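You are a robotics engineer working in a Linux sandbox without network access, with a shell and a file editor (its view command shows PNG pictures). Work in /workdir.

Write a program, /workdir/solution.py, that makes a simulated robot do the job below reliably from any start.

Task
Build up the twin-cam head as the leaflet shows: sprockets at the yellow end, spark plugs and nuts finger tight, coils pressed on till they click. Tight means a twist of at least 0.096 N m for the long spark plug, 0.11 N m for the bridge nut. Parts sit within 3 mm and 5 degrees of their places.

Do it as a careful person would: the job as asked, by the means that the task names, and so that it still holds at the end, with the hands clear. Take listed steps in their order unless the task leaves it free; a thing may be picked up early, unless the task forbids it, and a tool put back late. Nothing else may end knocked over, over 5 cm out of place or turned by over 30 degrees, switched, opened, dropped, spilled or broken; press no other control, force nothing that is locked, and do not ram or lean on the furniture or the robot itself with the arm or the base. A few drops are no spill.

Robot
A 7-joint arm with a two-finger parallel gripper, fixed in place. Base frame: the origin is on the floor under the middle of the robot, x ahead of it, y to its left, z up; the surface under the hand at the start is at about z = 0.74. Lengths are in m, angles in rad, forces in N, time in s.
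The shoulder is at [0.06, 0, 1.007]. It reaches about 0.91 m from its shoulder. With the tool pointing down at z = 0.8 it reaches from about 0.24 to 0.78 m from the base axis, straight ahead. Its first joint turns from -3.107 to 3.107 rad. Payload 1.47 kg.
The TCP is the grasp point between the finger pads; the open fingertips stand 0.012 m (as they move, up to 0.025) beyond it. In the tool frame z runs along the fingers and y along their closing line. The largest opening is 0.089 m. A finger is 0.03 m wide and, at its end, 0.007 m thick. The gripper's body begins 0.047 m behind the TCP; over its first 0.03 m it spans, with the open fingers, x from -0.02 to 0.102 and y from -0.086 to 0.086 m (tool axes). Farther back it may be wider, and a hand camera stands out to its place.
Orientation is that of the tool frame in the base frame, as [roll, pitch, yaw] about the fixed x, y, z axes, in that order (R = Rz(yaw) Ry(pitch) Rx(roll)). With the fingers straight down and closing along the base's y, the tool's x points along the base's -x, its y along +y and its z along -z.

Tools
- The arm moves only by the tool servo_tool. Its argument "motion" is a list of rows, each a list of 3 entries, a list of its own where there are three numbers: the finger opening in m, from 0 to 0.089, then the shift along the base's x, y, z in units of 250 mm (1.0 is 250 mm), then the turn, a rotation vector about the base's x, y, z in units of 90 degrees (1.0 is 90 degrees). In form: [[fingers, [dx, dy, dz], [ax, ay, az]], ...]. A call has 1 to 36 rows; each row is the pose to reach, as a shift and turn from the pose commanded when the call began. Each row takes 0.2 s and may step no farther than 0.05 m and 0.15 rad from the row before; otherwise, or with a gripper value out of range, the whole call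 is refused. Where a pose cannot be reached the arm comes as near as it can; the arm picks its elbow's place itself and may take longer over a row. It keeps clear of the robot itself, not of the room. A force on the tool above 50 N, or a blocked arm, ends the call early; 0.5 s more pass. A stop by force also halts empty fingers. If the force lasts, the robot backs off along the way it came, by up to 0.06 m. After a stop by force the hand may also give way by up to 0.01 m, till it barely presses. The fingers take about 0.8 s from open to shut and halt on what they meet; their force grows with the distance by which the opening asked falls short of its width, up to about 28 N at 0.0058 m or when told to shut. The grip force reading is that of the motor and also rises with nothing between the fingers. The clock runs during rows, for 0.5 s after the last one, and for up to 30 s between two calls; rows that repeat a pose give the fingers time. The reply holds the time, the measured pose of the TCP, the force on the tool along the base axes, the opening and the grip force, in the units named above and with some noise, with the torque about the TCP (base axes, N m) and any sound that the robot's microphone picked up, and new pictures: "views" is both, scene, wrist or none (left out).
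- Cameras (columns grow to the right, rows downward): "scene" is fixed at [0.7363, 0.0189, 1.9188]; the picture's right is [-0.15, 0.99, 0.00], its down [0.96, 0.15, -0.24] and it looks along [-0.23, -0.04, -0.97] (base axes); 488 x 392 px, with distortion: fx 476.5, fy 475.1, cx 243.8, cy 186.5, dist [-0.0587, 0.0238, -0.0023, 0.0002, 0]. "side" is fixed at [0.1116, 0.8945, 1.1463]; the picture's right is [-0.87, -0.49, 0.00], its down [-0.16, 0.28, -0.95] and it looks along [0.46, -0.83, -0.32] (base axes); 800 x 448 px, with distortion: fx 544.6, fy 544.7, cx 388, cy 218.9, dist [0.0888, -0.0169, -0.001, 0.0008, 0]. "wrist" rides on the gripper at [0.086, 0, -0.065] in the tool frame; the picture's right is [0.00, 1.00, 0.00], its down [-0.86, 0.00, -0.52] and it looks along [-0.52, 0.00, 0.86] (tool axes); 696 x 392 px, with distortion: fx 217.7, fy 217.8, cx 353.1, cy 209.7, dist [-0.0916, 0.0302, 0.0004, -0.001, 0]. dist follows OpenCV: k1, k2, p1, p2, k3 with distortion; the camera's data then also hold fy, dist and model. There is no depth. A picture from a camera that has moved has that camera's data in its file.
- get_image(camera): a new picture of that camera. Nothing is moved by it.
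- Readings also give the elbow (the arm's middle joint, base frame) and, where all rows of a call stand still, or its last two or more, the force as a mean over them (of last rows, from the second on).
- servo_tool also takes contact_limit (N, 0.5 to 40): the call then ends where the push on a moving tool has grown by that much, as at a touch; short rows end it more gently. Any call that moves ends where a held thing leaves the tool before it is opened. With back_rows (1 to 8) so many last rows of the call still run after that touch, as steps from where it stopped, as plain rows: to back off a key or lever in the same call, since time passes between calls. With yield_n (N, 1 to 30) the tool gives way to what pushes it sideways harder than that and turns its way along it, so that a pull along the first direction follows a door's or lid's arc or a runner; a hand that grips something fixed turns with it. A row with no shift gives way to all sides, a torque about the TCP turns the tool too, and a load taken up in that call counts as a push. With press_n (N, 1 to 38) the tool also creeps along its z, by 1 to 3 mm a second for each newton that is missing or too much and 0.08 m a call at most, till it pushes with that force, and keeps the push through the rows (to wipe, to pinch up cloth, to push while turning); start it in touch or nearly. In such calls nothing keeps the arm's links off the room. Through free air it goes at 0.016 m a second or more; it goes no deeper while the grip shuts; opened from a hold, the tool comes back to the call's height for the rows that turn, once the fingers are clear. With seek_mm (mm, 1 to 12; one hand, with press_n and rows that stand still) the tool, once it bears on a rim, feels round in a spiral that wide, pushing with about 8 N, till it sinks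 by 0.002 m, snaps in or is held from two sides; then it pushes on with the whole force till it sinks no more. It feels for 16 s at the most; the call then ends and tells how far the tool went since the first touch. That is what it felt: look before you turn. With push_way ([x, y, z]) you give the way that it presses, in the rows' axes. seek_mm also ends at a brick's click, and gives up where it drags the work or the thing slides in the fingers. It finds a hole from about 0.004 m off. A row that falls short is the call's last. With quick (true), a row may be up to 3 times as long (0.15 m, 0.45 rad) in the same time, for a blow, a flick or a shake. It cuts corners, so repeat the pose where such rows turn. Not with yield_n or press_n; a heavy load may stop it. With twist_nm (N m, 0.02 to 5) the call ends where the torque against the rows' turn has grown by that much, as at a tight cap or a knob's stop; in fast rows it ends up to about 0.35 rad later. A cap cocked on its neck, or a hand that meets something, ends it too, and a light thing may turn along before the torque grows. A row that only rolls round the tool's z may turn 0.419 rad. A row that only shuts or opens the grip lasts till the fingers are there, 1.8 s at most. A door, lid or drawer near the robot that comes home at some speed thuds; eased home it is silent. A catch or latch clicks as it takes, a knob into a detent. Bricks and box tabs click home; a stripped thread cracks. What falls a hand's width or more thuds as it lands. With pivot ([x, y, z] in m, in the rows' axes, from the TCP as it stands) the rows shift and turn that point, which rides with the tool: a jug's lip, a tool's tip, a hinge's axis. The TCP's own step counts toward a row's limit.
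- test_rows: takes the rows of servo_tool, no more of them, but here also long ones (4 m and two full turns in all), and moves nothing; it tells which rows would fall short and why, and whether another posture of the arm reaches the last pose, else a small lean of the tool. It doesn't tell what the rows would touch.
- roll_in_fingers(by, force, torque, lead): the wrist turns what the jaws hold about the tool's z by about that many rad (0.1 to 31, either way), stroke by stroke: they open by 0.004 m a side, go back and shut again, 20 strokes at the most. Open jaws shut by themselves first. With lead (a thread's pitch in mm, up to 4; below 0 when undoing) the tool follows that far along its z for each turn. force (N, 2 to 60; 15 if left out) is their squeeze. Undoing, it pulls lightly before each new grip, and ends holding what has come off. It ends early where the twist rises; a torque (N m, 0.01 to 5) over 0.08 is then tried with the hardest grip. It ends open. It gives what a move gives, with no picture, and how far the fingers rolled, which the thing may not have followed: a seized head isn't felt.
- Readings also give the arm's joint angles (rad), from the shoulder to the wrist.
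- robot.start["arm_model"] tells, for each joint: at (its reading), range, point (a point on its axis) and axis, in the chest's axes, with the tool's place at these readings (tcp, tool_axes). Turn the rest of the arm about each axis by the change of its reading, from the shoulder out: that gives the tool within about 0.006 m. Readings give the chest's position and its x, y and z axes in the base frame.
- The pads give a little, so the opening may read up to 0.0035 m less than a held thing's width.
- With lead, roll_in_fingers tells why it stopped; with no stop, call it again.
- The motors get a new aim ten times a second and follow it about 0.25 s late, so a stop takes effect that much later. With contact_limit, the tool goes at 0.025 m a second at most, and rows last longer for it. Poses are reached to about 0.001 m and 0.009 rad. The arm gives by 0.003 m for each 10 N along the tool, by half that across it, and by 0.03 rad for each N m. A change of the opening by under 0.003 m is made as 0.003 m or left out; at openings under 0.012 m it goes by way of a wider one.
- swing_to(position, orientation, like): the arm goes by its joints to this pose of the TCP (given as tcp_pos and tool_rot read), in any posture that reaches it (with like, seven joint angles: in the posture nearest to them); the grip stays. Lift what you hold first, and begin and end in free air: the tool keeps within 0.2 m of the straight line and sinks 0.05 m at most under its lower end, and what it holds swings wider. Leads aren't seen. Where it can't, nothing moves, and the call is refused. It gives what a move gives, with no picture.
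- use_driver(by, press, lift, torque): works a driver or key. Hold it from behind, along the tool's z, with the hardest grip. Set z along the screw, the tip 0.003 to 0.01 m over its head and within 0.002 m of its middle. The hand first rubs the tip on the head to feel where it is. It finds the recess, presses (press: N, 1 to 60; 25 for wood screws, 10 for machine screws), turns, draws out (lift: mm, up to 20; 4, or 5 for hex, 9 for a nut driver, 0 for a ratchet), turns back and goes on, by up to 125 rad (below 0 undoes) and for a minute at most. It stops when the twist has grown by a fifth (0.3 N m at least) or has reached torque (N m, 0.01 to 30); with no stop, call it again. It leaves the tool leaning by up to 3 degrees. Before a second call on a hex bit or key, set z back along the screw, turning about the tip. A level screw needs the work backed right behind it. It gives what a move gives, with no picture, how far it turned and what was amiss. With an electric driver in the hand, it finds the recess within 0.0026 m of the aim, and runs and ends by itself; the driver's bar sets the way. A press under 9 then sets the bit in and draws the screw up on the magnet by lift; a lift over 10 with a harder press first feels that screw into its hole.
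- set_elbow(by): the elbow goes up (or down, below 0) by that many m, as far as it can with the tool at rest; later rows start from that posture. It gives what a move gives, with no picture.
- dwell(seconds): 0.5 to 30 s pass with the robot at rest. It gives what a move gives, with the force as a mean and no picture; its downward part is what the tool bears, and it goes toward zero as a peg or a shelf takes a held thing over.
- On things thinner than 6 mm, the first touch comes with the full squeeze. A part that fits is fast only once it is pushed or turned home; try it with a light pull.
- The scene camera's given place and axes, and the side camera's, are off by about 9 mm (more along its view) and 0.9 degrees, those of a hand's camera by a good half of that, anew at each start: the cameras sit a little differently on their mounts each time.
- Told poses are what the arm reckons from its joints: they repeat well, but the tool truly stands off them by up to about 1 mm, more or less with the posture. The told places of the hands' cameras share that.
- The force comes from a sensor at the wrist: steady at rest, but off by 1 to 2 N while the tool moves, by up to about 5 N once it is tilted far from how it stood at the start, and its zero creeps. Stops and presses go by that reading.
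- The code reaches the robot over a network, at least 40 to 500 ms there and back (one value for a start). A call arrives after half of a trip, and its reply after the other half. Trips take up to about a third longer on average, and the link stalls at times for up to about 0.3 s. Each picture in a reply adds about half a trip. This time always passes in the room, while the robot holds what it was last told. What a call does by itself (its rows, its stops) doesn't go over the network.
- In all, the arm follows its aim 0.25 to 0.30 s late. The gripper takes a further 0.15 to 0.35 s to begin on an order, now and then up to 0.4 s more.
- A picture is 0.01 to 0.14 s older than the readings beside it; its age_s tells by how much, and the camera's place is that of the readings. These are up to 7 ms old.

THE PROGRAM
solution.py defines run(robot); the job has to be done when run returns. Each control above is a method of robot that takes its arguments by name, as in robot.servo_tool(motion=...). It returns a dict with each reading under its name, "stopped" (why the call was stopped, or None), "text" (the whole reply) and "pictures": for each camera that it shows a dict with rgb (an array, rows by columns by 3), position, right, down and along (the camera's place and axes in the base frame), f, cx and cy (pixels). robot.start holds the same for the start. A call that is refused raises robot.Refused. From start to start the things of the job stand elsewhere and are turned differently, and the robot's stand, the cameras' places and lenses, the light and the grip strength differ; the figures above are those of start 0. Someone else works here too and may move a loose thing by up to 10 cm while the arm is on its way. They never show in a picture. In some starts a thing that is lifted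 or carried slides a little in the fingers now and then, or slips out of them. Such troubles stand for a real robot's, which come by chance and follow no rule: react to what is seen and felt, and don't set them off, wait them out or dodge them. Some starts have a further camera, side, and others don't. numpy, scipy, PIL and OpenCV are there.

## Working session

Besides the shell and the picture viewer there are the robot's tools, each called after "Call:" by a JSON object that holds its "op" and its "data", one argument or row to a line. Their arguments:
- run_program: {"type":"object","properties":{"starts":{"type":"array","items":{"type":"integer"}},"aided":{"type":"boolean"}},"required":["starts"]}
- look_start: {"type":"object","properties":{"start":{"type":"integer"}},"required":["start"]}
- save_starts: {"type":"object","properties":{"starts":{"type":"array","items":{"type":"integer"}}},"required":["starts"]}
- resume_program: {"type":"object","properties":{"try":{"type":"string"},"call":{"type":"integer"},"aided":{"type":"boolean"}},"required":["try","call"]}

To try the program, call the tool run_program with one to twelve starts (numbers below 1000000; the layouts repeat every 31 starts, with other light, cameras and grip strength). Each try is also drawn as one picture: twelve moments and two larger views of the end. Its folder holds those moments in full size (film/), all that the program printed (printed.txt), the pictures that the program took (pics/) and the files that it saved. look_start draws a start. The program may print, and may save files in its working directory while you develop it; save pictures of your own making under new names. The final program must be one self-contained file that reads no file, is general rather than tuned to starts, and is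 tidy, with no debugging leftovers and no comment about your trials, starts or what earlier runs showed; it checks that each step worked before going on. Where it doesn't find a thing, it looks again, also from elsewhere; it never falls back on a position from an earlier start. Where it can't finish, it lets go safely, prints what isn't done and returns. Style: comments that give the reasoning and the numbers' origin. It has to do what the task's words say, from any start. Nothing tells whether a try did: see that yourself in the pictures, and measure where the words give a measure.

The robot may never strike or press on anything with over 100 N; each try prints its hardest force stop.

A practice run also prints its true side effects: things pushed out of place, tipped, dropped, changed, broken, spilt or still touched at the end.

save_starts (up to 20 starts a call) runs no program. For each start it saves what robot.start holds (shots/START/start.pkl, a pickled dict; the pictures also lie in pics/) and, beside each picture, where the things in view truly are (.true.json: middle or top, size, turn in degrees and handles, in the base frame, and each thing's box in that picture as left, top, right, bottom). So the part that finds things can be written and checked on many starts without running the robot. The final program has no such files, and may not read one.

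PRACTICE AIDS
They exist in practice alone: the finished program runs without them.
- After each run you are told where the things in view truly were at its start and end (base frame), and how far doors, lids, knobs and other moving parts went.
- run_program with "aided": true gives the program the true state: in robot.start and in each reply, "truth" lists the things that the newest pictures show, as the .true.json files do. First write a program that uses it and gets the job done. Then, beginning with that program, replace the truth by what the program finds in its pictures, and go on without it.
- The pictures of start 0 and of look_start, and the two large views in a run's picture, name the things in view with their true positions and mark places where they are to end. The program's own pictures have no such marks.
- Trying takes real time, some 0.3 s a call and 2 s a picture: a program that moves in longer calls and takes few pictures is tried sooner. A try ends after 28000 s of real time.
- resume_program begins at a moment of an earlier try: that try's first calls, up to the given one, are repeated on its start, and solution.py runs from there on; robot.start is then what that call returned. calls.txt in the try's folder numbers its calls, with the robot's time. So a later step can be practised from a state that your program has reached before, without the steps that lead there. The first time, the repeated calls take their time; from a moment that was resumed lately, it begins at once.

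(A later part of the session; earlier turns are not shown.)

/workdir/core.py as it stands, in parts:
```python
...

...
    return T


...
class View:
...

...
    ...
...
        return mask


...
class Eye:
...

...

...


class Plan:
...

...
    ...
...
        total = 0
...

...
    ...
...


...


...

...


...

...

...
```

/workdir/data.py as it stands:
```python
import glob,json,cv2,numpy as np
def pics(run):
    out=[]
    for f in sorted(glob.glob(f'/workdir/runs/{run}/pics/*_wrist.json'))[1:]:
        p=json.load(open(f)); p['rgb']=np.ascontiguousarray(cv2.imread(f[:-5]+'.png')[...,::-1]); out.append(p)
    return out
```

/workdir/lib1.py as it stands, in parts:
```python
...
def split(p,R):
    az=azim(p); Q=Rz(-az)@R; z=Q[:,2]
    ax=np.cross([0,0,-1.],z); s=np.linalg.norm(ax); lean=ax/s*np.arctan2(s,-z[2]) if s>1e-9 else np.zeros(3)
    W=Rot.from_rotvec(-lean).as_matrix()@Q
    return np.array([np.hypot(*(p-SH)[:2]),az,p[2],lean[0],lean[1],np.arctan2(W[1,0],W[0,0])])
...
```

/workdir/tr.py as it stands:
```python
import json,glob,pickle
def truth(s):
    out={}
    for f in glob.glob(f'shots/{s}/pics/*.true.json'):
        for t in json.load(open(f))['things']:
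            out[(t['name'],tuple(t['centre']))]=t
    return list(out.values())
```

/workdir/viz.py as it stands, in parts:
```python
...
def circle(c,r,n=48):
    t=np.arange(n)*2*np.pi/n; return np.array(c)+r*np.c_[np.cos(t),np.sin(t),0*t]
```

View /workdir/v/a.png

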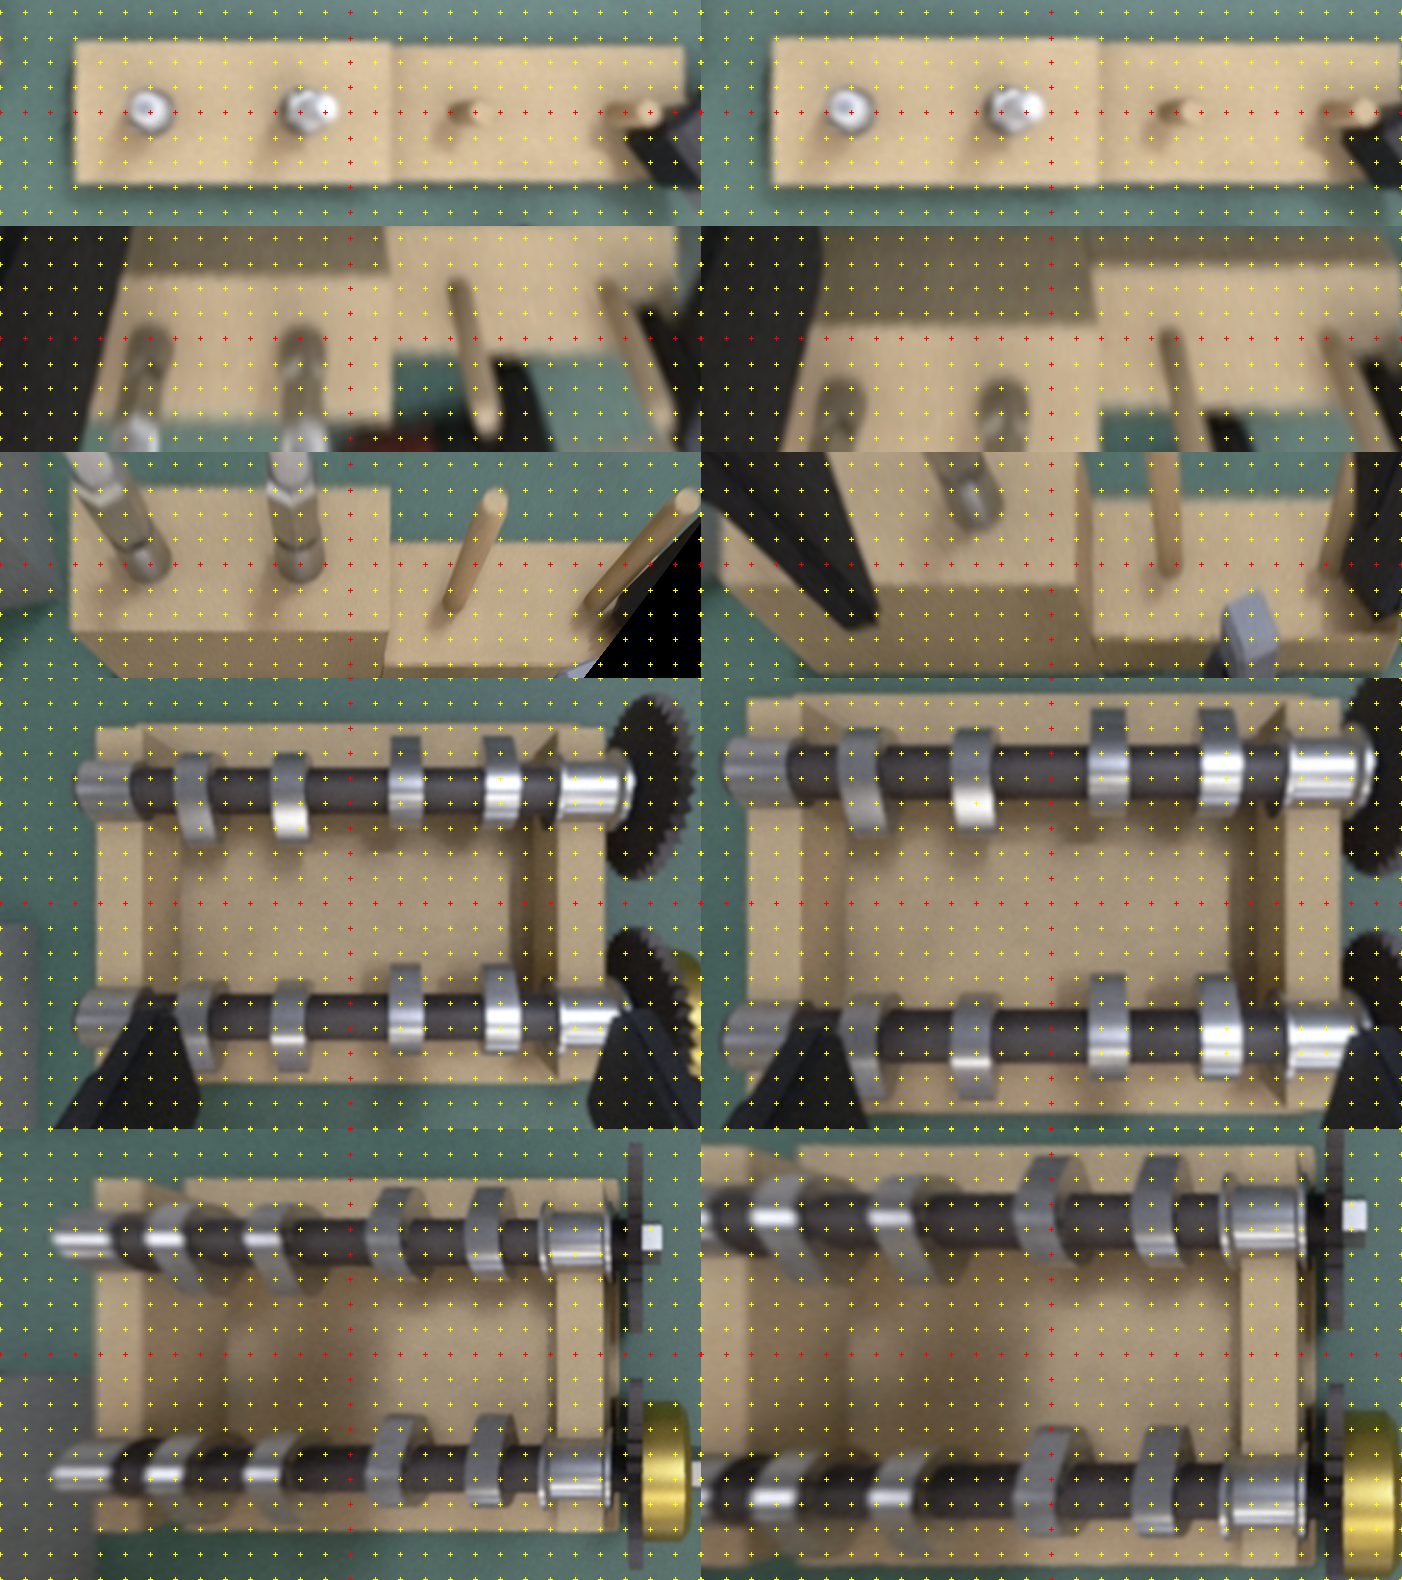

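```bash
mkdir -p /workdir/src && cd /workdir/src && cat > a_geometry.py <<'EOF'
"""Builds up the twin-cam head in the leaflet's order: plugs, tappets, camshafts, bridges, nuts, coils.

All seeing is done with the wrist camera. Every thing has a small model: a colour pattern that finds it
in pictures laid flat onto the table, edges that fix its pose, and solids that the hand has to keep clear
of. Sizes were measured in close pictures and are written in mm; poses are 4 x 4 matrices in m.
"""
from dataclasses import dataclass, field
from functools import lru_cache
from itertools import product

import cv2
import numpy as np
from scipy import fft
from scipy.optimize import least_squares
from scipy.spatial.transform import Rotation

MM = 0.001
DEG = np.pi / 180
X, Y, Z = np.eye(3)
inv = np.linalg.inv
norm = np.linalg.norm


class Trouble(Exception):
    """A step did not work out."""


# ---------------------------------------------------------------- frames and solids

def pose(position=(0, 0, 0), rotation=(0, 0, 0)):
    T = np.eye(4)
    T[:3, :3] = Rotation.from_rotvec(rotation).as_matrix()
    T[:3, 3] = position
    return T


def shift(x=0.0, y=0.0, z=0.0):
    return pose((x * MM, y * MM, z * MM))


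def turn(axis, angle):
    return pose(rotation=axis * angle)


def nudged(T, step):
    """T moved by six numbers in its own frame: a shift and a rotation vector."""
    return T @ pose(step[:3], step[3:])


def apply(T, points):
    return points @ T[:3, :3].T + T[:3, 3]


def spin(A, B):
    """The rotation vector, in base axes, that takes A's orientation to B's."""
    return Rotation.from_matrix(B[:3, :3] @ A[:3, :3].T).as_rotvec()


def between(A, B, share):
    T = pose(rotation=spin(A, B) * share) @ A
    T[:3, 3] = A[:3, 3] + share * (B[:3, 3] - A[:3, 3])
    return T


def heading(T):
    return np.arctan2(T[1, 0], T[0, 0])


def apart(A, B):
    return norm(A[:3, 3] - B[:3, 3])


def wrapped(angle):
    return (angle + np.pi) % (2 * np.pi) - np.pi


def unit(v):
    return v / (norm(v, axis=-1, keepdims=True) + 1e-12)


# A solid is (pose, half sizes, whether it is a cylinder about its own z).

def box(x, y, z):
    spans = np.sort(np.array([x, y, z], float)) * MM
    return pose(spans.mean(1)), (spans[:, 1] - spans[:, 0]) / 2, False


def post(radius, z, x=0, y=0):
    return shift(x, y, np.mean(z)), np.array([radius, radius, abs(z[1] - z[0]) / 2]) * MM, True


def shaft(radius, x):
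    return placed(turn(Y, np.pi / 2), [post(radius, x)])[0]


def placed(T, solids):
    return [(T @ S, half, is_round) for S, half, is_round in solids]


def distance(points, solids, horizon=0.03):
    """Signed distance from each point to the nearest solid, exact up to the horizon."""
    nearest = np.full(len(points), horizon)
    low, high = points.min(0) - horizon, points.max(0) + horizon
    for S, half, is_round in solids:
        extent = np.abs(S[:3, :3]) @ half
        if np.any(S[:3, 3] + extent < low) or np.any(S[:3, 3] - extent > high):
            continue
        q = np.abs((points - S[:3, 3]) @ S[:3, :3])
        d = np.c_[np.hypot(q[:, 0], q[:, 1]), q[:, 2]] - half[1:] if is_round else q - half
        nearest = np.minimum(nearest, norm(np.maximum(d, 0), axis=1) + np.minimum(d.max(1), 0))
    return nearest


def skin(solids, step):
    """Points all over the solids' faces, about a step apart."""
    points = []
    for S, half, is_round in solids:
        grid = np.stack(np.meshgrid(*[np.linspace(-1, 1, int(2 * h / step) + 2) for h in half]), -1).reshape(-1, 3)
        grid = grid[np.abs(grid).max(1) > 0.999]
        if is_round:
            grid[:, :2] = unit(grid[:, :2]) * np.abs(grid[:, :2]).max(1, keepdims=True)
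        points.append(apply(S, grid * half))
    return np.vstack(points)


# ---------------------------------------------------------------- the hand

TIP = 25.0                 # mm from the TCP to the fingertips at openings up to 30 mm
OPEN = 0.089
DOWN = turn(X, np.pi)      # fingers down, camera toward the base's +x


def tip_length(gap):
    """The fingers ride on 55 mm links, so their tips draw back from 25 to 12 mm as they open."""
    return np.sqrt(55 ** 2 - (gap / MM / 2 - 9) ** 2) - 30


@lru_cache(maxsize=None)
def hand_points(gap_mm):
    """Points on the fingers, linkage and body, and on the bulk behind them, in the tool frame."""
    tip, inner = tip_length(gap_mm * MM), gap_mm / 2
    fingers, links = [], []
    for s in (-1, 1):
        fingers += [box((-15, 15), (s * inner, s * (inner + 8)), (tip - 4, tip)),
                    box((-15, 15), (s * inner, s * (inner + 11.5)), (tip - 42, tip - 5))]
        links += [box((-15, 15), (s * (inner + 2), s * (inner + 24)), (tip - 56, tip - 38)),
                  box((-15, 15), (s * (inner + 5), s * (inner + 48)), (tip - 75, tip - 52))]
    palm = [box((-20, 37), (-52, 52), (-90, -47))]
    bulk = [box((60, 105), (-48, 48), (-90, -47)), box((-58, 105), (-62, 62), (-150, -90)), post(58, (-300, -150))]
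    return np.vstack([skin(fingers, 0.004), skin(links + palm, 0.007)]), skin(bulk, 0.014)
EOF
cat > b_models.py <<'EOF'


# ---------------------------------------------------------------- models of the things

COLOURS = ("light", "blue", "green", "wood", "brass", "red", "grey", "dark")


def edge(points, tangents, normals, colour, rising, radius=0.0):
    """Rows of point, tangent, normal, limb radius, colour and whether that rises (1) or falls (-1) along the normal."""
    rows = np.zeros((len(points), 12))
    rows[:, :3], rows[:, 3:6], rows[:, 6:9] = points * MM, tangents, normals
    rows[:, 9:] = radius * MM, COLOURS.index(colour), rising
    return rows


def ring(centre, radius, colour, rising, count=24):
    t = np.arange(count) * 2 * np.pi / count
    out = np.c_[np.cos(t), np.sin(t), 0 * t]
    return edge(centre + radius * out, np.cross(Z, out), out, colour, rising)


def hoop(centre, axis, radius, toward, colour, rising, angles):
    """Points round a cylinder, where one material follows another along its axis."""
    t = np.array(angles)[:, None] * DEG
    out = np.cos(t) * toward + np.sin(t) * np.cross(axis, toward)
    return edge(centre + radius * out, np.cross(axis, out), axis, colour, rising)


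def line(a, b, normal, colour, rising, count):
    return edge(np.linspace(a, b, count), unit(np.subtract(b, a)), normal, colour, rising)


def limbs(a, b, radius, colour, rising, count):
    """The two outlines of a cylinder; where they lie on it depends on the view."""
    return np.vstack([edge(np.linspace(a, b, count), unit(np.subtract(b, a)), 0, colour, rising, r)
                      for r in (radius, -radius)])


def patch(x, y):
    axes = [np.linspace(*span, int(abs(span[1] - span[0]) / 1.5) + 2) for span in (x, y)]
    return np.stack(np.meshgrid(*axes), -1).reshape(-1, 2) * MM


def disc(outer, inner=0, x=0, y=0):
    points = patch((-outer, outer), (-outer, outer))
    r = norm(points, axis=1) / MM
    return points[(r >= inner) & (r <= outer)] + (x * MM, y * MM)


def border(x, y, start=3, width=6):
    """A band round a rectangle."""
    points = patch(np.add(x, (-start - width, start + width)), np.add(y, (-start - width, start + width)))
    outside = np.abs(points / MM - (np.mean(x), np.mean(y))) - (np.ptp(x) / 2, np.ptp(y) / 2)
    return points[outside.max(1) >= start]


@dataclass(eq=False)
class Kind:
    """pattern: (colour, mm over the table, weight, patches) as seen from above; a good match scores near 1.
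    rest: the origin's usual height over the table. turns: yaws (degrees) that look different from each other.
    loose: how far the pose may be from such a match, as x, y, z (mm) and roll, pitch, yaw (degrees)."""
    name: str
    solids: list
    pattern: list
    rest: float = 0
    turns: int = 360
    edges: np.ndarray = None
    loose: tuple = (5, 5, 0.4, 0, 0, 0)
    least: float = 0.45
    count: int = 1
    stance: np.ndarray = field(default_factory=pose)


def both(*values):
    return [s * v for v in values for s in (-1, 1)]


# The head's frame lies in the middle of its deck: x toward the yellow end, y toward the exhaust side.
DECK = 80
BORES = list(product(both(22, 58), both(45)))
WELLS = [(x, 0) for x in both(40)]
STUDS = list(product(both(92), both(68.5)))
DRAINS = list(product(both(73.5), both(19)))
HEAD = Kind(
    "head", rest=DECK, turns=180, loose=(5, 5, 0.4, 0, 0, 3), least=0.5,
    solids=[box((-103, 103), (-83, 83), (-DECK, 0)), shaft(17, (-124, -100))]
    + [box((s * 83, s * 101), (-80, 80), (0, 27)) for s in (-1, 1)]
    + [box((-101, 101), (s * 73, s * 81), (0, 3)) for s in (-1, 1)]
    + [post(4, (27, 60), *at) for at in STUDS] + [post(14, (0, 4), *at) for at in WELLS],
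    pattern=[("grey", DECK, 0.6, [patch((-98, 98), (-76, 76))]),
             ("grey", DECK, -0.3, [border((-103, 103), (-83, 83), 8)]),
             ("light", DECK, 0.8, [disc(20, 16, *at) for at in BORES] + [disc(13, 9, *at) for at in WELLS]),
             ("light", DECK, -0.8, [disc(13.5, 9, *at) for at in BORES] + [disc(6, 0, *at) for at in WELLS] * 4)],
    edges=np.vstack([ring((*at, 0), 14.4, "light", 1) for at in BORES]
                    + [ring((*at, 0), 4.5, "light", 1, 12) for at in DRAINS]
                    + [ring((*at, 4), 7.15, "light", 1, 16) for at in WELLS]))
HEAD.solids[1] = placed(shift(z=-40), HEAD.solids[1:2])[0]

TAPPET = Kind(
    "tappet", rest=13, turns=0, count=8, solids=[post(14, (-13, 13))],
    pattern=[("grey", 26, 1.1, [disc(12)]), ("grey", 26, -1.6, [disc(22, 17)])],
    edges=np.vstack([ring((0, 0, 13), 13.9, "grey", -1, 32), ring((0, 0, 13), 11.7, "light", 1, 32)]))

NUT_HEIGHT = 11.5
NUT = Kind(
    "nut", turns=0, count=4, least=0.3, solids=[post(9, (0, 1.6)), post(7.2, (1.6, NUT_HEIGHT))],
    pattern=[("brass", 6, 1.2, [disc(7)]), ("brass", 6, -2.0, [disc(19, 13)])],
    edges=np.vstack([ring((0, 0, NUT_HEIGHT), 4, "light", 1), ring((0, 0, 1), 9, "brass", -1)]))

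PLUG = Kind(
    "spark plug", rest=48, turns=0, count=2, least=0.3, loose=(5, 5, 0.4, 0.7, 0.7, 0),
    solids=[post(7, (-41, -24)), post(9.4, (-24, -3)), post(5.5, (-3, 33)), post(3, (33, 41))],
    pattern=[(colour, h, weight, [points]) for h in (50, 62, 74) for colour, weight, points in
             (("grey", 0.3, disc(4)), ("grey", -0.35, disc(18, 12)), ("blue", 0.15, disc(4)), ("blue", -0.15, disc(18, 12)))],
    edges=np.vstack([limbs((0, 0, 1), (0, 0, 31), 5.5, "blue", -1, 16), limbs((0, 0, 35), (0, 0, 40), 3, "blue", 0, 4),
                     ring((0, 0, 41), 3, "blue", 0, 12)]))

BRIDGE = Kind(
    "bridge", rest=11, turns=180, count=2, loose=(5, 5, 0.4, 0, 0, 3),
    solids=[box((-80, 80), (-9, 9), (-11, 11)), box((-50, 50), (-3, 3), (11, 14))],
    pattern=[("grey", 22, 0.9, [patch((-78, 78), (-6, 6))]), ("grey", 22, -0.8, [patch((-80, 80), (s * 14, s * 19)) for s in (-1, 1)]),
             ("grey", 22, -0.2, [patch((s * 84, s * 90), (-7, 7)) for s in (-1, 1)]),
             ("light", 22, 0.25, [patch((s * 52, s * 61), (-5, 5)) for s in (-1, 1)]),
             ("light", 22, -0.25, [disc(3, 0, x) for x in both(68.5)])],
    edges=np.vstack([ring((x, 0, 11), 4.5, "light", 1) for x in both(68.5)]
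                    + [line((-76, 9 * s, 11), (76, 9 * s, 11), s * Y, "grey", -1, 20) for s in (-1, 1)]
                    + [line((80 * s, -6, 11), (80 * s, 6, 11), s * X, "grey", -1, 5) for s in (-1, 1)]))

# A camshaft's frame lies between the middle lobes, x toward the sprocket, the lobes' noses level.
LOBES = both(22, 58)
NECKS = [(-78, -67), (-49, -31), (-13, 13), (31, 49), (67, 76)]


def camshaft(name, has_phaser):
    solids = [shaft(9.2, (-105, 112)), shaft(12, (-105, -80)), shaft(16, (78, 106)), shaft(35.5, (112, 118)),
              shaft(27, (118, 135)) if has_phaser else shaft(6, (118, 124)), shaft(6, (118, 141 if has_phaser else 124))]
    solids += [shaft(15, (x - 7, x + 7)) for x in LOBES]
    solids += [box((x - 7, x + 7), (0, 22 * np.sign(x)), (-9, 9)) for x in LOBES]
    pattern = [("grey", 42, 0.55, [patch((-100, 105), (-6, 6))]), ("grey", 38, -0.5, [patch((-100, 75), (s * 24, s * 29)) for s in (-1, 1)]),
               ("light", 50, 0.45, [patch((x - 5, x + 5), (-7, 7)) for x in LOBES + both(92)]),
               ("light", 46, -0.45, [patch((a + 2, b - 2), (-6, 6)) for a, b in NECKS]),
               ("dark", 42, 0.3, [patch((112, 118), (-30, 30))]),
               ("brass", 50, 0.15 if has_phaser else -0.3, [patch((122, 134), (-20, 20))])]
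    edges = [limbs((a, 0, 0), (b, 0, 0), 9.2, "light", 1, (b - a) // 3) for a, b in NECKS]
    edges += [hoop((x + 6.8 * s, 0, 0), s * X, 14.8, Z, "light", -1, range(-24, 25, 12)) for x in LOBES for s in (-1, 1)]
    return Kind(name, solids, pattern, rest=36, edges=np.vstack(edges), loose=(5, 5, 10, 0, 6, 3))


INLET, EXHAUST = camshaft("inlet camshaft", True), camshaft("exhaust camshaft", False)

# A coil's frame lies at its middle, z toward its head, x toward the connector.
ROUND = range(0, 360, 15)
COIL = Kind(
    "coil", rest=16, count=2, loose=(8, 6, 6, 3, 10, 0), stance=turn(Y, np.pi / 2) @ turn(Z, np.pi),
    solids=[post(10.75, (-47, -2)), post(11.2, (-2, 25)), box((-16, 16), (-13, 13), (25, 47)),
            box((-13, 13), (-16, 16), (25, 47)), box((16, 27), (-9, 9), (29, 43))],
    pattern=[("red", 16, 0.75, [patch((-44, -5), (-7, 7))]), ("red", 16, -0.6, [border((-47, -2), (-11, 11))]),
             ("grey", 18, 0.3, [patch((1, 44), (-8, 8))]), ("wood", 18, -0.2, [patch((1, 44), (-8, 8))])],
    edges=np.vstack([limbs((0, 0, -45), (0, 0, -5), 10.75, "red", -1, 16), limbs((0, 0, 1), (0, 0, 22), 11.2, "light", 1, 7),
                     hoop((0, 0, -2), Z, 11, X, "red", -1, ROUND), hoop((0, 0, -47), -Z, 10.5, X, "red", -1, ROUND)]))
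STANDING_COIL = Kind(
    "coil", rest=59, turns=0, count=2, loose=(5, 5, 5, 2, 2, 0), solids=COIL.solids, edges=COIL.edges, least=0.5,
    pattern=[("grey", 104, 0.5, [disc(13)]), ("grey", 104, -0.4, [disc(36, 29)]), ("red", 24, 1.0, [disc(9)]),
             ("red", 24, -1.0, [disc(40, 30)])])

# What merely stands in the way.
TRAY = Kind("tray", [box((-121, 121), (-61, 61), (0, 16))], turns=180,
            pattern=[("wood", 14, 1, [patch((-118, 118), (-58, 58))]), ("wood", 14, -0.8, [border((-120, 120), (-60, 60))])])
CRADLE = Kind("cradle", [box((-105, 105), (-85, 85), (0, 10))] + [box((s * 83, s * 102), (-72, 72), (0, 43)) for s in (-1, 1)],
              turns=180, least=0.35,
              pattern=[("green", 10, -1, [patch((-102, 102), (-82, 82))]), ("wood", 10, -0.8, [border((-105, 105), (-85, 85))]),
                       ("wood", 10, 0.6, [patch((-102, 102), (-82, 82))]),
                       ("wood", 43, 0.4, [patch((s * 85, s * 100), (-68, 68)) for s in (-1, 1)])])
RACK = Kind("rack", [box((-126, 0), (-29, 29), (0, 24)), box((0, 126), (-29, 29), (0, 12))] + [post(5, (12, 42), x) for x in (31, 95)],
            pattern=[("wood", 24, 0.5, [patch((-124, -2), (-26, 26))]), ("wood", 12, 0.5, [patch((2, 124), (-26, 26))]),
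                     ("wood", 18, -0.8, [border((-126, 126), (-29, 29), 5)]),
                     ("grey", 50, 0.1, [disc(5, 0, x) for x in (-96, -36)])])
# An A3 sheet on a stand that leans back by 25 degrees; its frame lies in the middle of its lower edge, x behind it.
LEAFLET = Kind("leaflet", placed(turn(Y, 25 * DEG), [box((-3, 6), (-213, 213), (0, 305))]) + [box((0, 190), (-213, 213), (0, 8))],
               pattern=[("grey", h, weight / 3, [patch(np.add(x, 0.466 * h), y) for y in ys]) for h in (10, 60, 120)
                        for weight, x, ys in ((1, (2, 8), [(-205, 205)]), (-0.6, (0, 8), [(-235, -215), (215, 235)]))]
               + [("grey", 4, -0.6, [patch((-14, -4), (-205, 205))])])
EOF
cat > c_vision.py <<'EOF'


# ---------------------------------------------------------------- pictures

def ramp(value, low, high):
    return np.clip((value - low) / (high - low), 0, 1)


class View:
    """A wrist picture, split into colour maps, with the pose of the tool that took it."""

    def __init__(self, picture, tool, gap, eye):
        self.tool, self.gap, self.eye = tool, gap, eye
        self.rgb = picture["rgb"]
        self.size = np.array(self.rgb.shape[1::-1])
        self.told = pose(picture["position"])
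        self.told[:3, :3] = Rotation.from_matrix(np.transpose([picture[k] for k in ("right", "down", "along")])).as_matrix()
        self.focal = np.array([picture["f"], picture.get("fy", picture["f"])])
        self.centre = np.array([picture["cx"], picture["cy"]])
        self.dist = picture.get("dist", [0] * 5)
        self.maps = eye.colour_maps(self.rgb)

    @property
    def camera(self):
        return nudged(self.told, self.eye.error)

    def project(self, points, camera=None):
        camera = self.camera if camera is None else camera
        q = (points - camera[:3, 3]) @ camera[:3, :3]
        depth = np.maximum(q[..., 2], 1e-3)
        x, y = np.clip(q[..., 0] / depth, -4, 4), np.clip(q[..., 1] / depth, -4, 4)
        k1, k2, p1, p2, k3 = self.dist
        r2 = x * x + y * y
        gain = 1 + r2 * (k1 + r2 * (k2 + r2 * k3))
        bent = [x * gain + 2 * p1 * x * y + p2 * (r2 + 2 * x * x), y * gain + p1 * (r2 + 2 * y * y) + 2 * p2 * x * y]
        return np.stack(bent, -1) * self.focal + self.centre

    def unhidden(self, carried=None):
        """1 where neither the hand nor what it carries is in the way."""
        points = hand_points(round(self.gap / MM))[0]
        points = apply(self.tool, points if carried is None else np.vstack([points, carried]))
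        depth = apply(inv(self.camera), points)[:, 2]
        radii = self.focal[0] * self.eye.doubt / np.maximum(depth, 0.02)
        mask = np.zeros(self.size[::-1], np.uint8)
        mask[3:-3, 3:-3] = 1
        for (u, v), radius in zip(self.project(points)[depth > 0.02], radii[depth > 0.02]):
            cv2.circle(mask, (int(u), int(v)), int(radius), 0, -1)
        return mask


def sample(image, uv, how=cv2.INTER_LINEAR):
    uv = np.asarray(uv, np.float32)
    return cv2.remap(image, uv[..., 0], uv[..., 1], how)


class Eye:
    """What is learnt about the wrist camera: how it sits on its mount, and its colour cast."""

    def __init__(self):
        self.error = np.zeros(6)
        self.doubt = 0.012          # m by which the fingers' outline is widened; smaller once calibrated
        self.mat = np.array([84.0, 110.0, 105.0])

    def colour_maps(self, rgb):
        """Materials are told apart by log ratios to the green mat's colour, which cancels exposure and cast."""
        sharp = rgb.astype(np.float32) + 5
        soft = cv2.GaussianBlur(sharp, (0, 0), 0.7)
        r, g, b = np.moveaxis(soft[::3, ::3], -1, 0)
        on_mat = (r < 0.86 * g) & (b > 0.8 * g) & (b < 1.08 * g) & (g > 50)
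        if on_mat.mean() > 0.05:
            self.mat = np.median(soft[::3, ::3][on_mat], axis=0)
        r, g, b = np.moveaxis(np.log(soft / self.mat.astype(np.float32)), -1, 0)
        redness, yellowness = r - g - 0.25, g - b + 0.085      # both are 0 on bare metal
        green, warm = ramp(-redness, 0.04, 0.2), ramp(yellowness, 0.12, 0.27)
        red, brass = ramp(redness - 0.4 * yellowness, 0.18, 0.5), ramp(yellowness, 0.5, 0.85)
        grey = (1 - green) * (1 - warm) * (1 - red)
        light, blue = (sharp[..., k] / np.float32(2 * self.mat[k]) for k in (1, 2))
        return np.stack([light, blue, green * (1 - brass), warm * (1 - green) * (1 - brass) * (1 - red), brass * (1 - red),
                         red, grey, ramp(-g, 0.2, 0.7) * (1 - green)]).astype(np.float16)


class Plan:
    """Pictures laid flat onto level planes and averaged: only what lies at a plane's height stays sharp."""
    CELL = 0.002

    def __init__(self, views, table, low, high):
        self.views, self.table, self.low = views, table, np.array(low, float)
        self.shape = tuple(fft.next_fast_len(int(n), True) for n in (np.array(high) - low) / self.CELL)
        self.grid = self.low + np.moveaxis(np.indices(self.shape), 0, -1) * self.CELL
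        self.masks = [view.unhidden() for view in views]
        self.layers = {}

    def layer(self, colour, height):
        if (colour, height) not in self.layers:
            coarse = self.grid[::4, ::4]
            points = np.dstack([coarse, np.full(coarse.shape[:2], self.table + height * MM)])
            cells = np.moveaxis(np.indices(self.shape)[::-1], 0, -1) / 4
            total, weights = np.zeros(self.shape, np.float32), np.full(self.shape, 1e-4, np.float32)
            for view, mask in zip(self.views, self.masks):
                rays = view.camera[:3, 3] - points
                # Steep views count most: in them tall things hide least.
                steep = np.maximum(rays[..., 2] / norm(rays, axis=-1), 0) ** 6
                fine = sample(np.dstack([view.project(points), steep]).astype(np.float32), cells)
                weight = fine[..., 2] * sample(mask, fine[..., :2], cv2.INTER_NEAREST)
                total += weight * sample(view.maps[COLOURS.index(colour)].astype(np.float32), fine[..., :2])
                weights += weight
            self.layers[colour, height] = total / weights
        return self.layers[colour, height]

    def score(self, kind, places, raised):
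        """The pattern's score at places given as rows of x, y, yaw."""
        total = 0
        for colour, height, weight, patches in kind.pattern:
            points = np.vstack(patches)
            points = points[::1 + len(points) // 500] @ (1, 1j)
            at = (places[:, :1] + 1j * places[:, 1:2] + np.exp(1j * places[:, 2:]) * points - self.low @ (1, 1j)) / self.CELL
            total = total + weight * sample(self.layer(colour, height + raised), np.dstack([at.imag, at.real])).mean(1)
        return total

    def match(self, kind, allowed=True, raised=0, most=None):
        """The best separate matches of a kind's pattern, as (score, pose)."""
        step = 8 * DEG
        best, best_yaw = np.full(self.shape, -9.0), np.zeros(self.shape)
        spectra = {(c, h): fft.rfft2(self.layer(c, h + raised)) for c, h, _, _ in kind.pattern}
        for yaw in np.arange(0, max(kind.turns, 1) * DEG, step):
            kernels = {key: np.zeros(self.shape, np.float32) for key in spectra}
            for colour, height, weight, patches in kind.pattern:
                at = -np.exp(1j * yaw) * (np.vstack(patches) @ (1, 1j)) / self.CELL
                cells = tuple(np.rint(v).astype(int) % n for v, n in zip((at.real, at.imag), self.shape))
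                np.add.at(kernels[colour, height], cells, weight / len(at))
            score = fft.irfft2(sum(spectra[key] * fft.rfft2(kernels[key]) for key in spectra), self.shape)
            best_yaw[score > best] = yaw
            best = np.maximum(best, score)
        best = np.where(allowed, best, -9)
        found = []
        for _ in range(most or kind.count + 3):
            cell = np.unravel_index(best.argmax(), self.shape)
            if best[cell] < 0.6 * kind.least:
                break
            place = np.r_[self.grid[cell], best_yaw[cell]]
            for scale in (1, 0.5, 0.25):
                places = place + scale * np.array(list(product(*[range(-2, 3)] * 3))) * (
                    self.CELL, self.CELL, step / 4 if kind.turns else 0)
                scores = self.score(kind, places, raised)
                place = places[scores.argmax()]
            T = pose((*place[:2], self.table + (kind.rest + raised) * MM), Z * place[2]) @ kind.stance
            best[self.under(placed(T, kind.solids), 0.006)] = -9
            best[norm(self.grid - self.grid[cell], axis=-1) < 0.012] = -9
            if scores.max() >= kind.least:
                found.append((scores.max(), T))
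        return sorted(found, key=lambda match: -match[0])

    def under(self, solids, margin):
        """The cells beneath the solids."""
        covered = np.zeros(self.shape, np.uint8)
        for solid in solids:
            cells = (skin([solid], np.max(solid[1]) / 2)[:, :2] - self.low) / self.CELL
            cv2.fillConvexPoly(covered, cv2.convexHull(np.rint(cells[:, ::-1]).astype(np.int32)), 1)
        return cv2.distanceTransform(1 - covered, cv2.DIST_L2, 3) <= margin / self.CELL


def outline(kind, T, viewpoint):
    """The kind's edge points in its own frame, with limbs where they lie as seen from the viewpoint."""
    points, tangents, normals, radius = np.split(kind.edges[:, :10].copy(), (3, 6, 9), axis=1)
    to_camera = apply(inv(T), viewpoint) - points
    to_camera -= tangents * np.sum(to_camera * tangents, 1, keepdims=True)
    sine = np.abs(radius) / norm(to_camera, axis=1, keepdims=True)
    side = np.sign(radius) * np.cross(tangents, unit(to_camera))
    rim = side * np.sqrt(1 - np.minimum(sine, 1) ** 2) + unit(to_camera) * sine
    return points + np.abs(radius) * rim, tangents, np.where(radius != 0, rim, normals)


def find_edges(view, mask, kind, T, solids, reach):
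    """Looks across each visible model edge, up to reach pixels, for the picture's edge.

    Returns the model points that found one, where they found it, the direction looked along, and how many looked."""
    viewpoint = view.camera[:3, 3]
    own, tangents, normals = outline(kind, T, viewpoint)
    points = apply(T, own)
    uv = view.project(points)
    across = unit(view.project(apply(T, own + 1e-4 * tangents)) - uv)[:, ::-1] * (1, -1)
    lean = np.sum(across * (view.project(apply(T, own + 1e-4 * normals)) - uv), 1)
    across *= np.sign(lean)[:, None]
    rays = points[:, None] + unit(viewpoint - points)[:, None] * np.r_[2:10:2, 10:90:5][:, None] * MM
    seen = distance(rays.reshape(-1, 3), solids, 0.001).reshape(len(own), -1).min(1) > -0.0006
    seen &= sample(mask, uv[None], cv2.INTER_NEAREST)[0] > 0
    offsets = np.arange(-reach - 1, reach + 1.01, 0.25)
    scans = uv[:, None] + offsets[:, None] * across[:, None]
    profiles = np.zeros(scans.shape[:2])
    for colour in np.unique(kind.edges[:, 10]).astype(int):
        rows = kind.edges[:, 10] == colour
        profiles[rows] = sample(view.maps[colour].astype(np.float32), scans[rows], cv2.INTER_CUBIC)
    slope, rising = profiles[:, 6:] - profiles[:, :-6], kind.edges[:, 11:]
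    slope = np.where(rising == 0, np.abs(slope), slope * rising)
    left, middle, right, offsets = slope[:, :-2], slope[:, 1:-1], slope[:, 2:], offsets[4:-4]
    strength = np.where((middle >= left) & (middle >= right), middle, 0)
    best = np.arange(len(own)), np.argmax(strength * np.exp(-(offsets / reach) ** 2), 1)
    offset = offsets[best[1]] + 0.125 * (left - right)[best] / ((left + right - 2 * middle)[best] - 1e-9)
    found = seen & (strength[best] > 0.03)
    return own[found], (uv + offset[:, None] * across)[found], across[found], seen.sum()


def fit(kind, T, views, loose=None, obstacles=(), carried=None, start=6.0, calibrate=False):
    """Moves T, within what is loose, till the model's edges lie on the pictures' edges.

    Returns the pose and the share of the visible edge that matches to a pixel. With calibrate, the camera's
    place on its mount is fitted too. start is how far (mm) the edges may be off at first."""
    spread = np.array(kind.loose if loose is None else loose) * np.repeat([MM, DEG], 3)
    spread = np.r_[spread, np.repeat([0.008, 0.02], 3) * calibrate]
    free, eye = spread > 0, views[0].eye
    first_error, masks = eye.error.copy(), [view.unhidden(carried) for view in views]

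    def unpack(x):
        step = np.zeros(12)
        step[free] = x * spread[free]
        return nudged(T, step[:6]), first_error + step[6:]

    def misses(x):
        moved, error = unpack(x)
        return np.concatenate([np.sum((view.project(apply(moved, own), nudged(view.told, error)) - uv) * across, 1)
                               for view, (own, uv, across, _) in zip(views, finds)])

    x = np.zeros(free.sum())
    for share in (1, 0.6, 0.35, 0.2, 0):
        now, eye.error = unpack(x)
        solids = placed(now, kind.solids) + list(obstacles)
        reaches = [np.clip(share * start * MM * view.focal[0] / apart(view.camera, now), 1.5, 14) for view in views]
        finds = [find_edges(view, mask, kind, now, solids, reach) for view, mask, reach in zip(views, masks, reaches)]
        # Neighbouring edge points err alike, so the pull toward the first guess weighs as much as several of them.
        x = least_squares(lambda x: np.r_[misses(x), np.repeat(x, 9) / 3], x, loss="cauchy", f_scale=max(reaches) / 3,
                          ftol=1e-4, xtol=1e-4).x
    now, eye.error = unpack(x)
    return now, np.sum(np.abs(misses(x)) < 1) / max(sum(find[3] for find in finds), 12)
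EOF
cd /workdir && cat > build.sh <<'EOF'
#!/bin/sh
cd /workdir && cat src/[a-z]_*.py > core.py
EOF
chmod +x build.sh && ./build.sh && cat > t1.py <<'EOF'
import sys,time,pickle
from core import *
import core
from tr import truth
from data import pics
np.set_printoptions(precision=4,suppress=True,linewidth=160)
CAM=np.eye(4); CAM[:3,:3]=np.array([[0,1,0],[-.856,0,-.517],[-.517,0,.856]]).T; CAM[:3,3]=[.0865,.0005,-.0648]
def views(run,eye,gap=.089):
    V=[]
    for p in pics(run):
        v=View(p,None,gap,eye); v.tool=v.told@inv(CAM); V.append(v)
    return V
if __name__=='__main__':
    eye=Eye(); eye.error=np.load('x004.npy')*[1,1,1,-1,-1,-1]; eye.doubt=.004
    t=time.time(); V=views('012_start0',eye); P=Plan(V,.74,(.1,-.8),(1.1,.8)); print(time.time()-t)
    im=np.hstack([np.vstack([P.layer(c,h) for c,h in col]) for col in ((('grey',26),('wood',14),('light',80)),(('brass',6),('red',16),('dark',42)))])
    cv2.imwrite('v/a.png',np.clip(im*255,0,255).astype(np.uint8))
    for k in (HEAD,LEAFLET,TRAY,CRADLE,RACK,INLET,EXHAUST,BRIDGE,COIL,STANDING_COIL,PLUG,TAPPET,NUT):
        t=time.time(); M=P.match(k); print(k.name,round(time.time()-t,1),[(round(float(s),2),*np.round(T[:2,3],3).tolist(),round(heading(T@inv(k.stance))/DEG)) for s,T in M])
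    m=V[2].unhidden(); cv2.imwrite('v/b.png',(V[2].rgb[...,::-1]*(.5+.5*m[...,None])).astype(np.uint8))
EOF
python3 t1.py
```

```text
0.29562830924987793
head 0.5 [(0.82, 0.57, -0.051, 90)]
leaflet 0.8 [(0.88, 0.774, 0.037, 0), (0.73, 0.767, 0.053, -3), (0.66, 0.763, 0.065, -6), (0.64, 0.757, 0.058, -7)]
tray 0.2 [(0.68, 0.638, 0.25, 90)]
cradle 0.5 [(0.39, 0.656, -0.308, 90)]
rack 0.7 [(0.74, 0.443, -0.305, -101), (0.56, 0.67, -0.315, 88), (0.53, 0.668, 0.247, 90), (0.51, 0.605, 0.249, 91)]
inlet camshaft 0.9 [(0.8, 0.613, -0.315, -89), (0.79, 0.706, -0.315, -89), (0.74, 0.699, -0.313, -89), (0.59, 0.117, 0.134, 85)]
exhaust camshaft 0.6 [(0.79, 0.706, -0.315, -89), (0.75, 0.613, -0.315, -89), (0.74, 0.699, -0.313, -89), (0.59, 0.117, 0.134, 85)]
bridge 0.3 [(0.93, 0.476, 0.196, 170), (0.89, 0.437, 0.123, 164), (0.46, 0.994, 0.325, 90)]
coil 0.4 [(0.82, 0.362, -0.318, -82), (0.74, 0.425, -0.45, 119), (0.57, 0.35, -0.271, 110), (0.5, 1.003, 0.368, -110), (0.45, 0.348, -0.316, -113)]
coil 0.2 [(0.67, 0.432, -0.464, 0), (0.63, 0.358, -0.288, 0), (0.57, 0.359, -0.305, 0)]
spark plug 0.5 [(0.66, 0.46, -0.215, 0), (0.64, 0.45, -0.273, 0), (0.44, 0.953, -0.235, 0), (0.43, 0.94, 0.327, 0), (0.43, 0.993, -0.126, 0)]
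tappet 0.1 [(1.07, 0.722, 0.449, 0), (1.06, 0.748, 0.332, 0), (1.06, 0.595, 0.42, 0), (1.06, 0.52, 0.436, 0), (1.05, 0.398, -0.013, 0), (1.05, 0.533, 0.255, 0), (1.0, 0.738, 0.244, 0), (0.81, 0.696, -0.037, 0), (0.76, 0.996, -0.264, 0), (0.73, 0.368, -0.352, 0), (0.6, 0.41, 0.208, 0)]
nut 0.1 []
```

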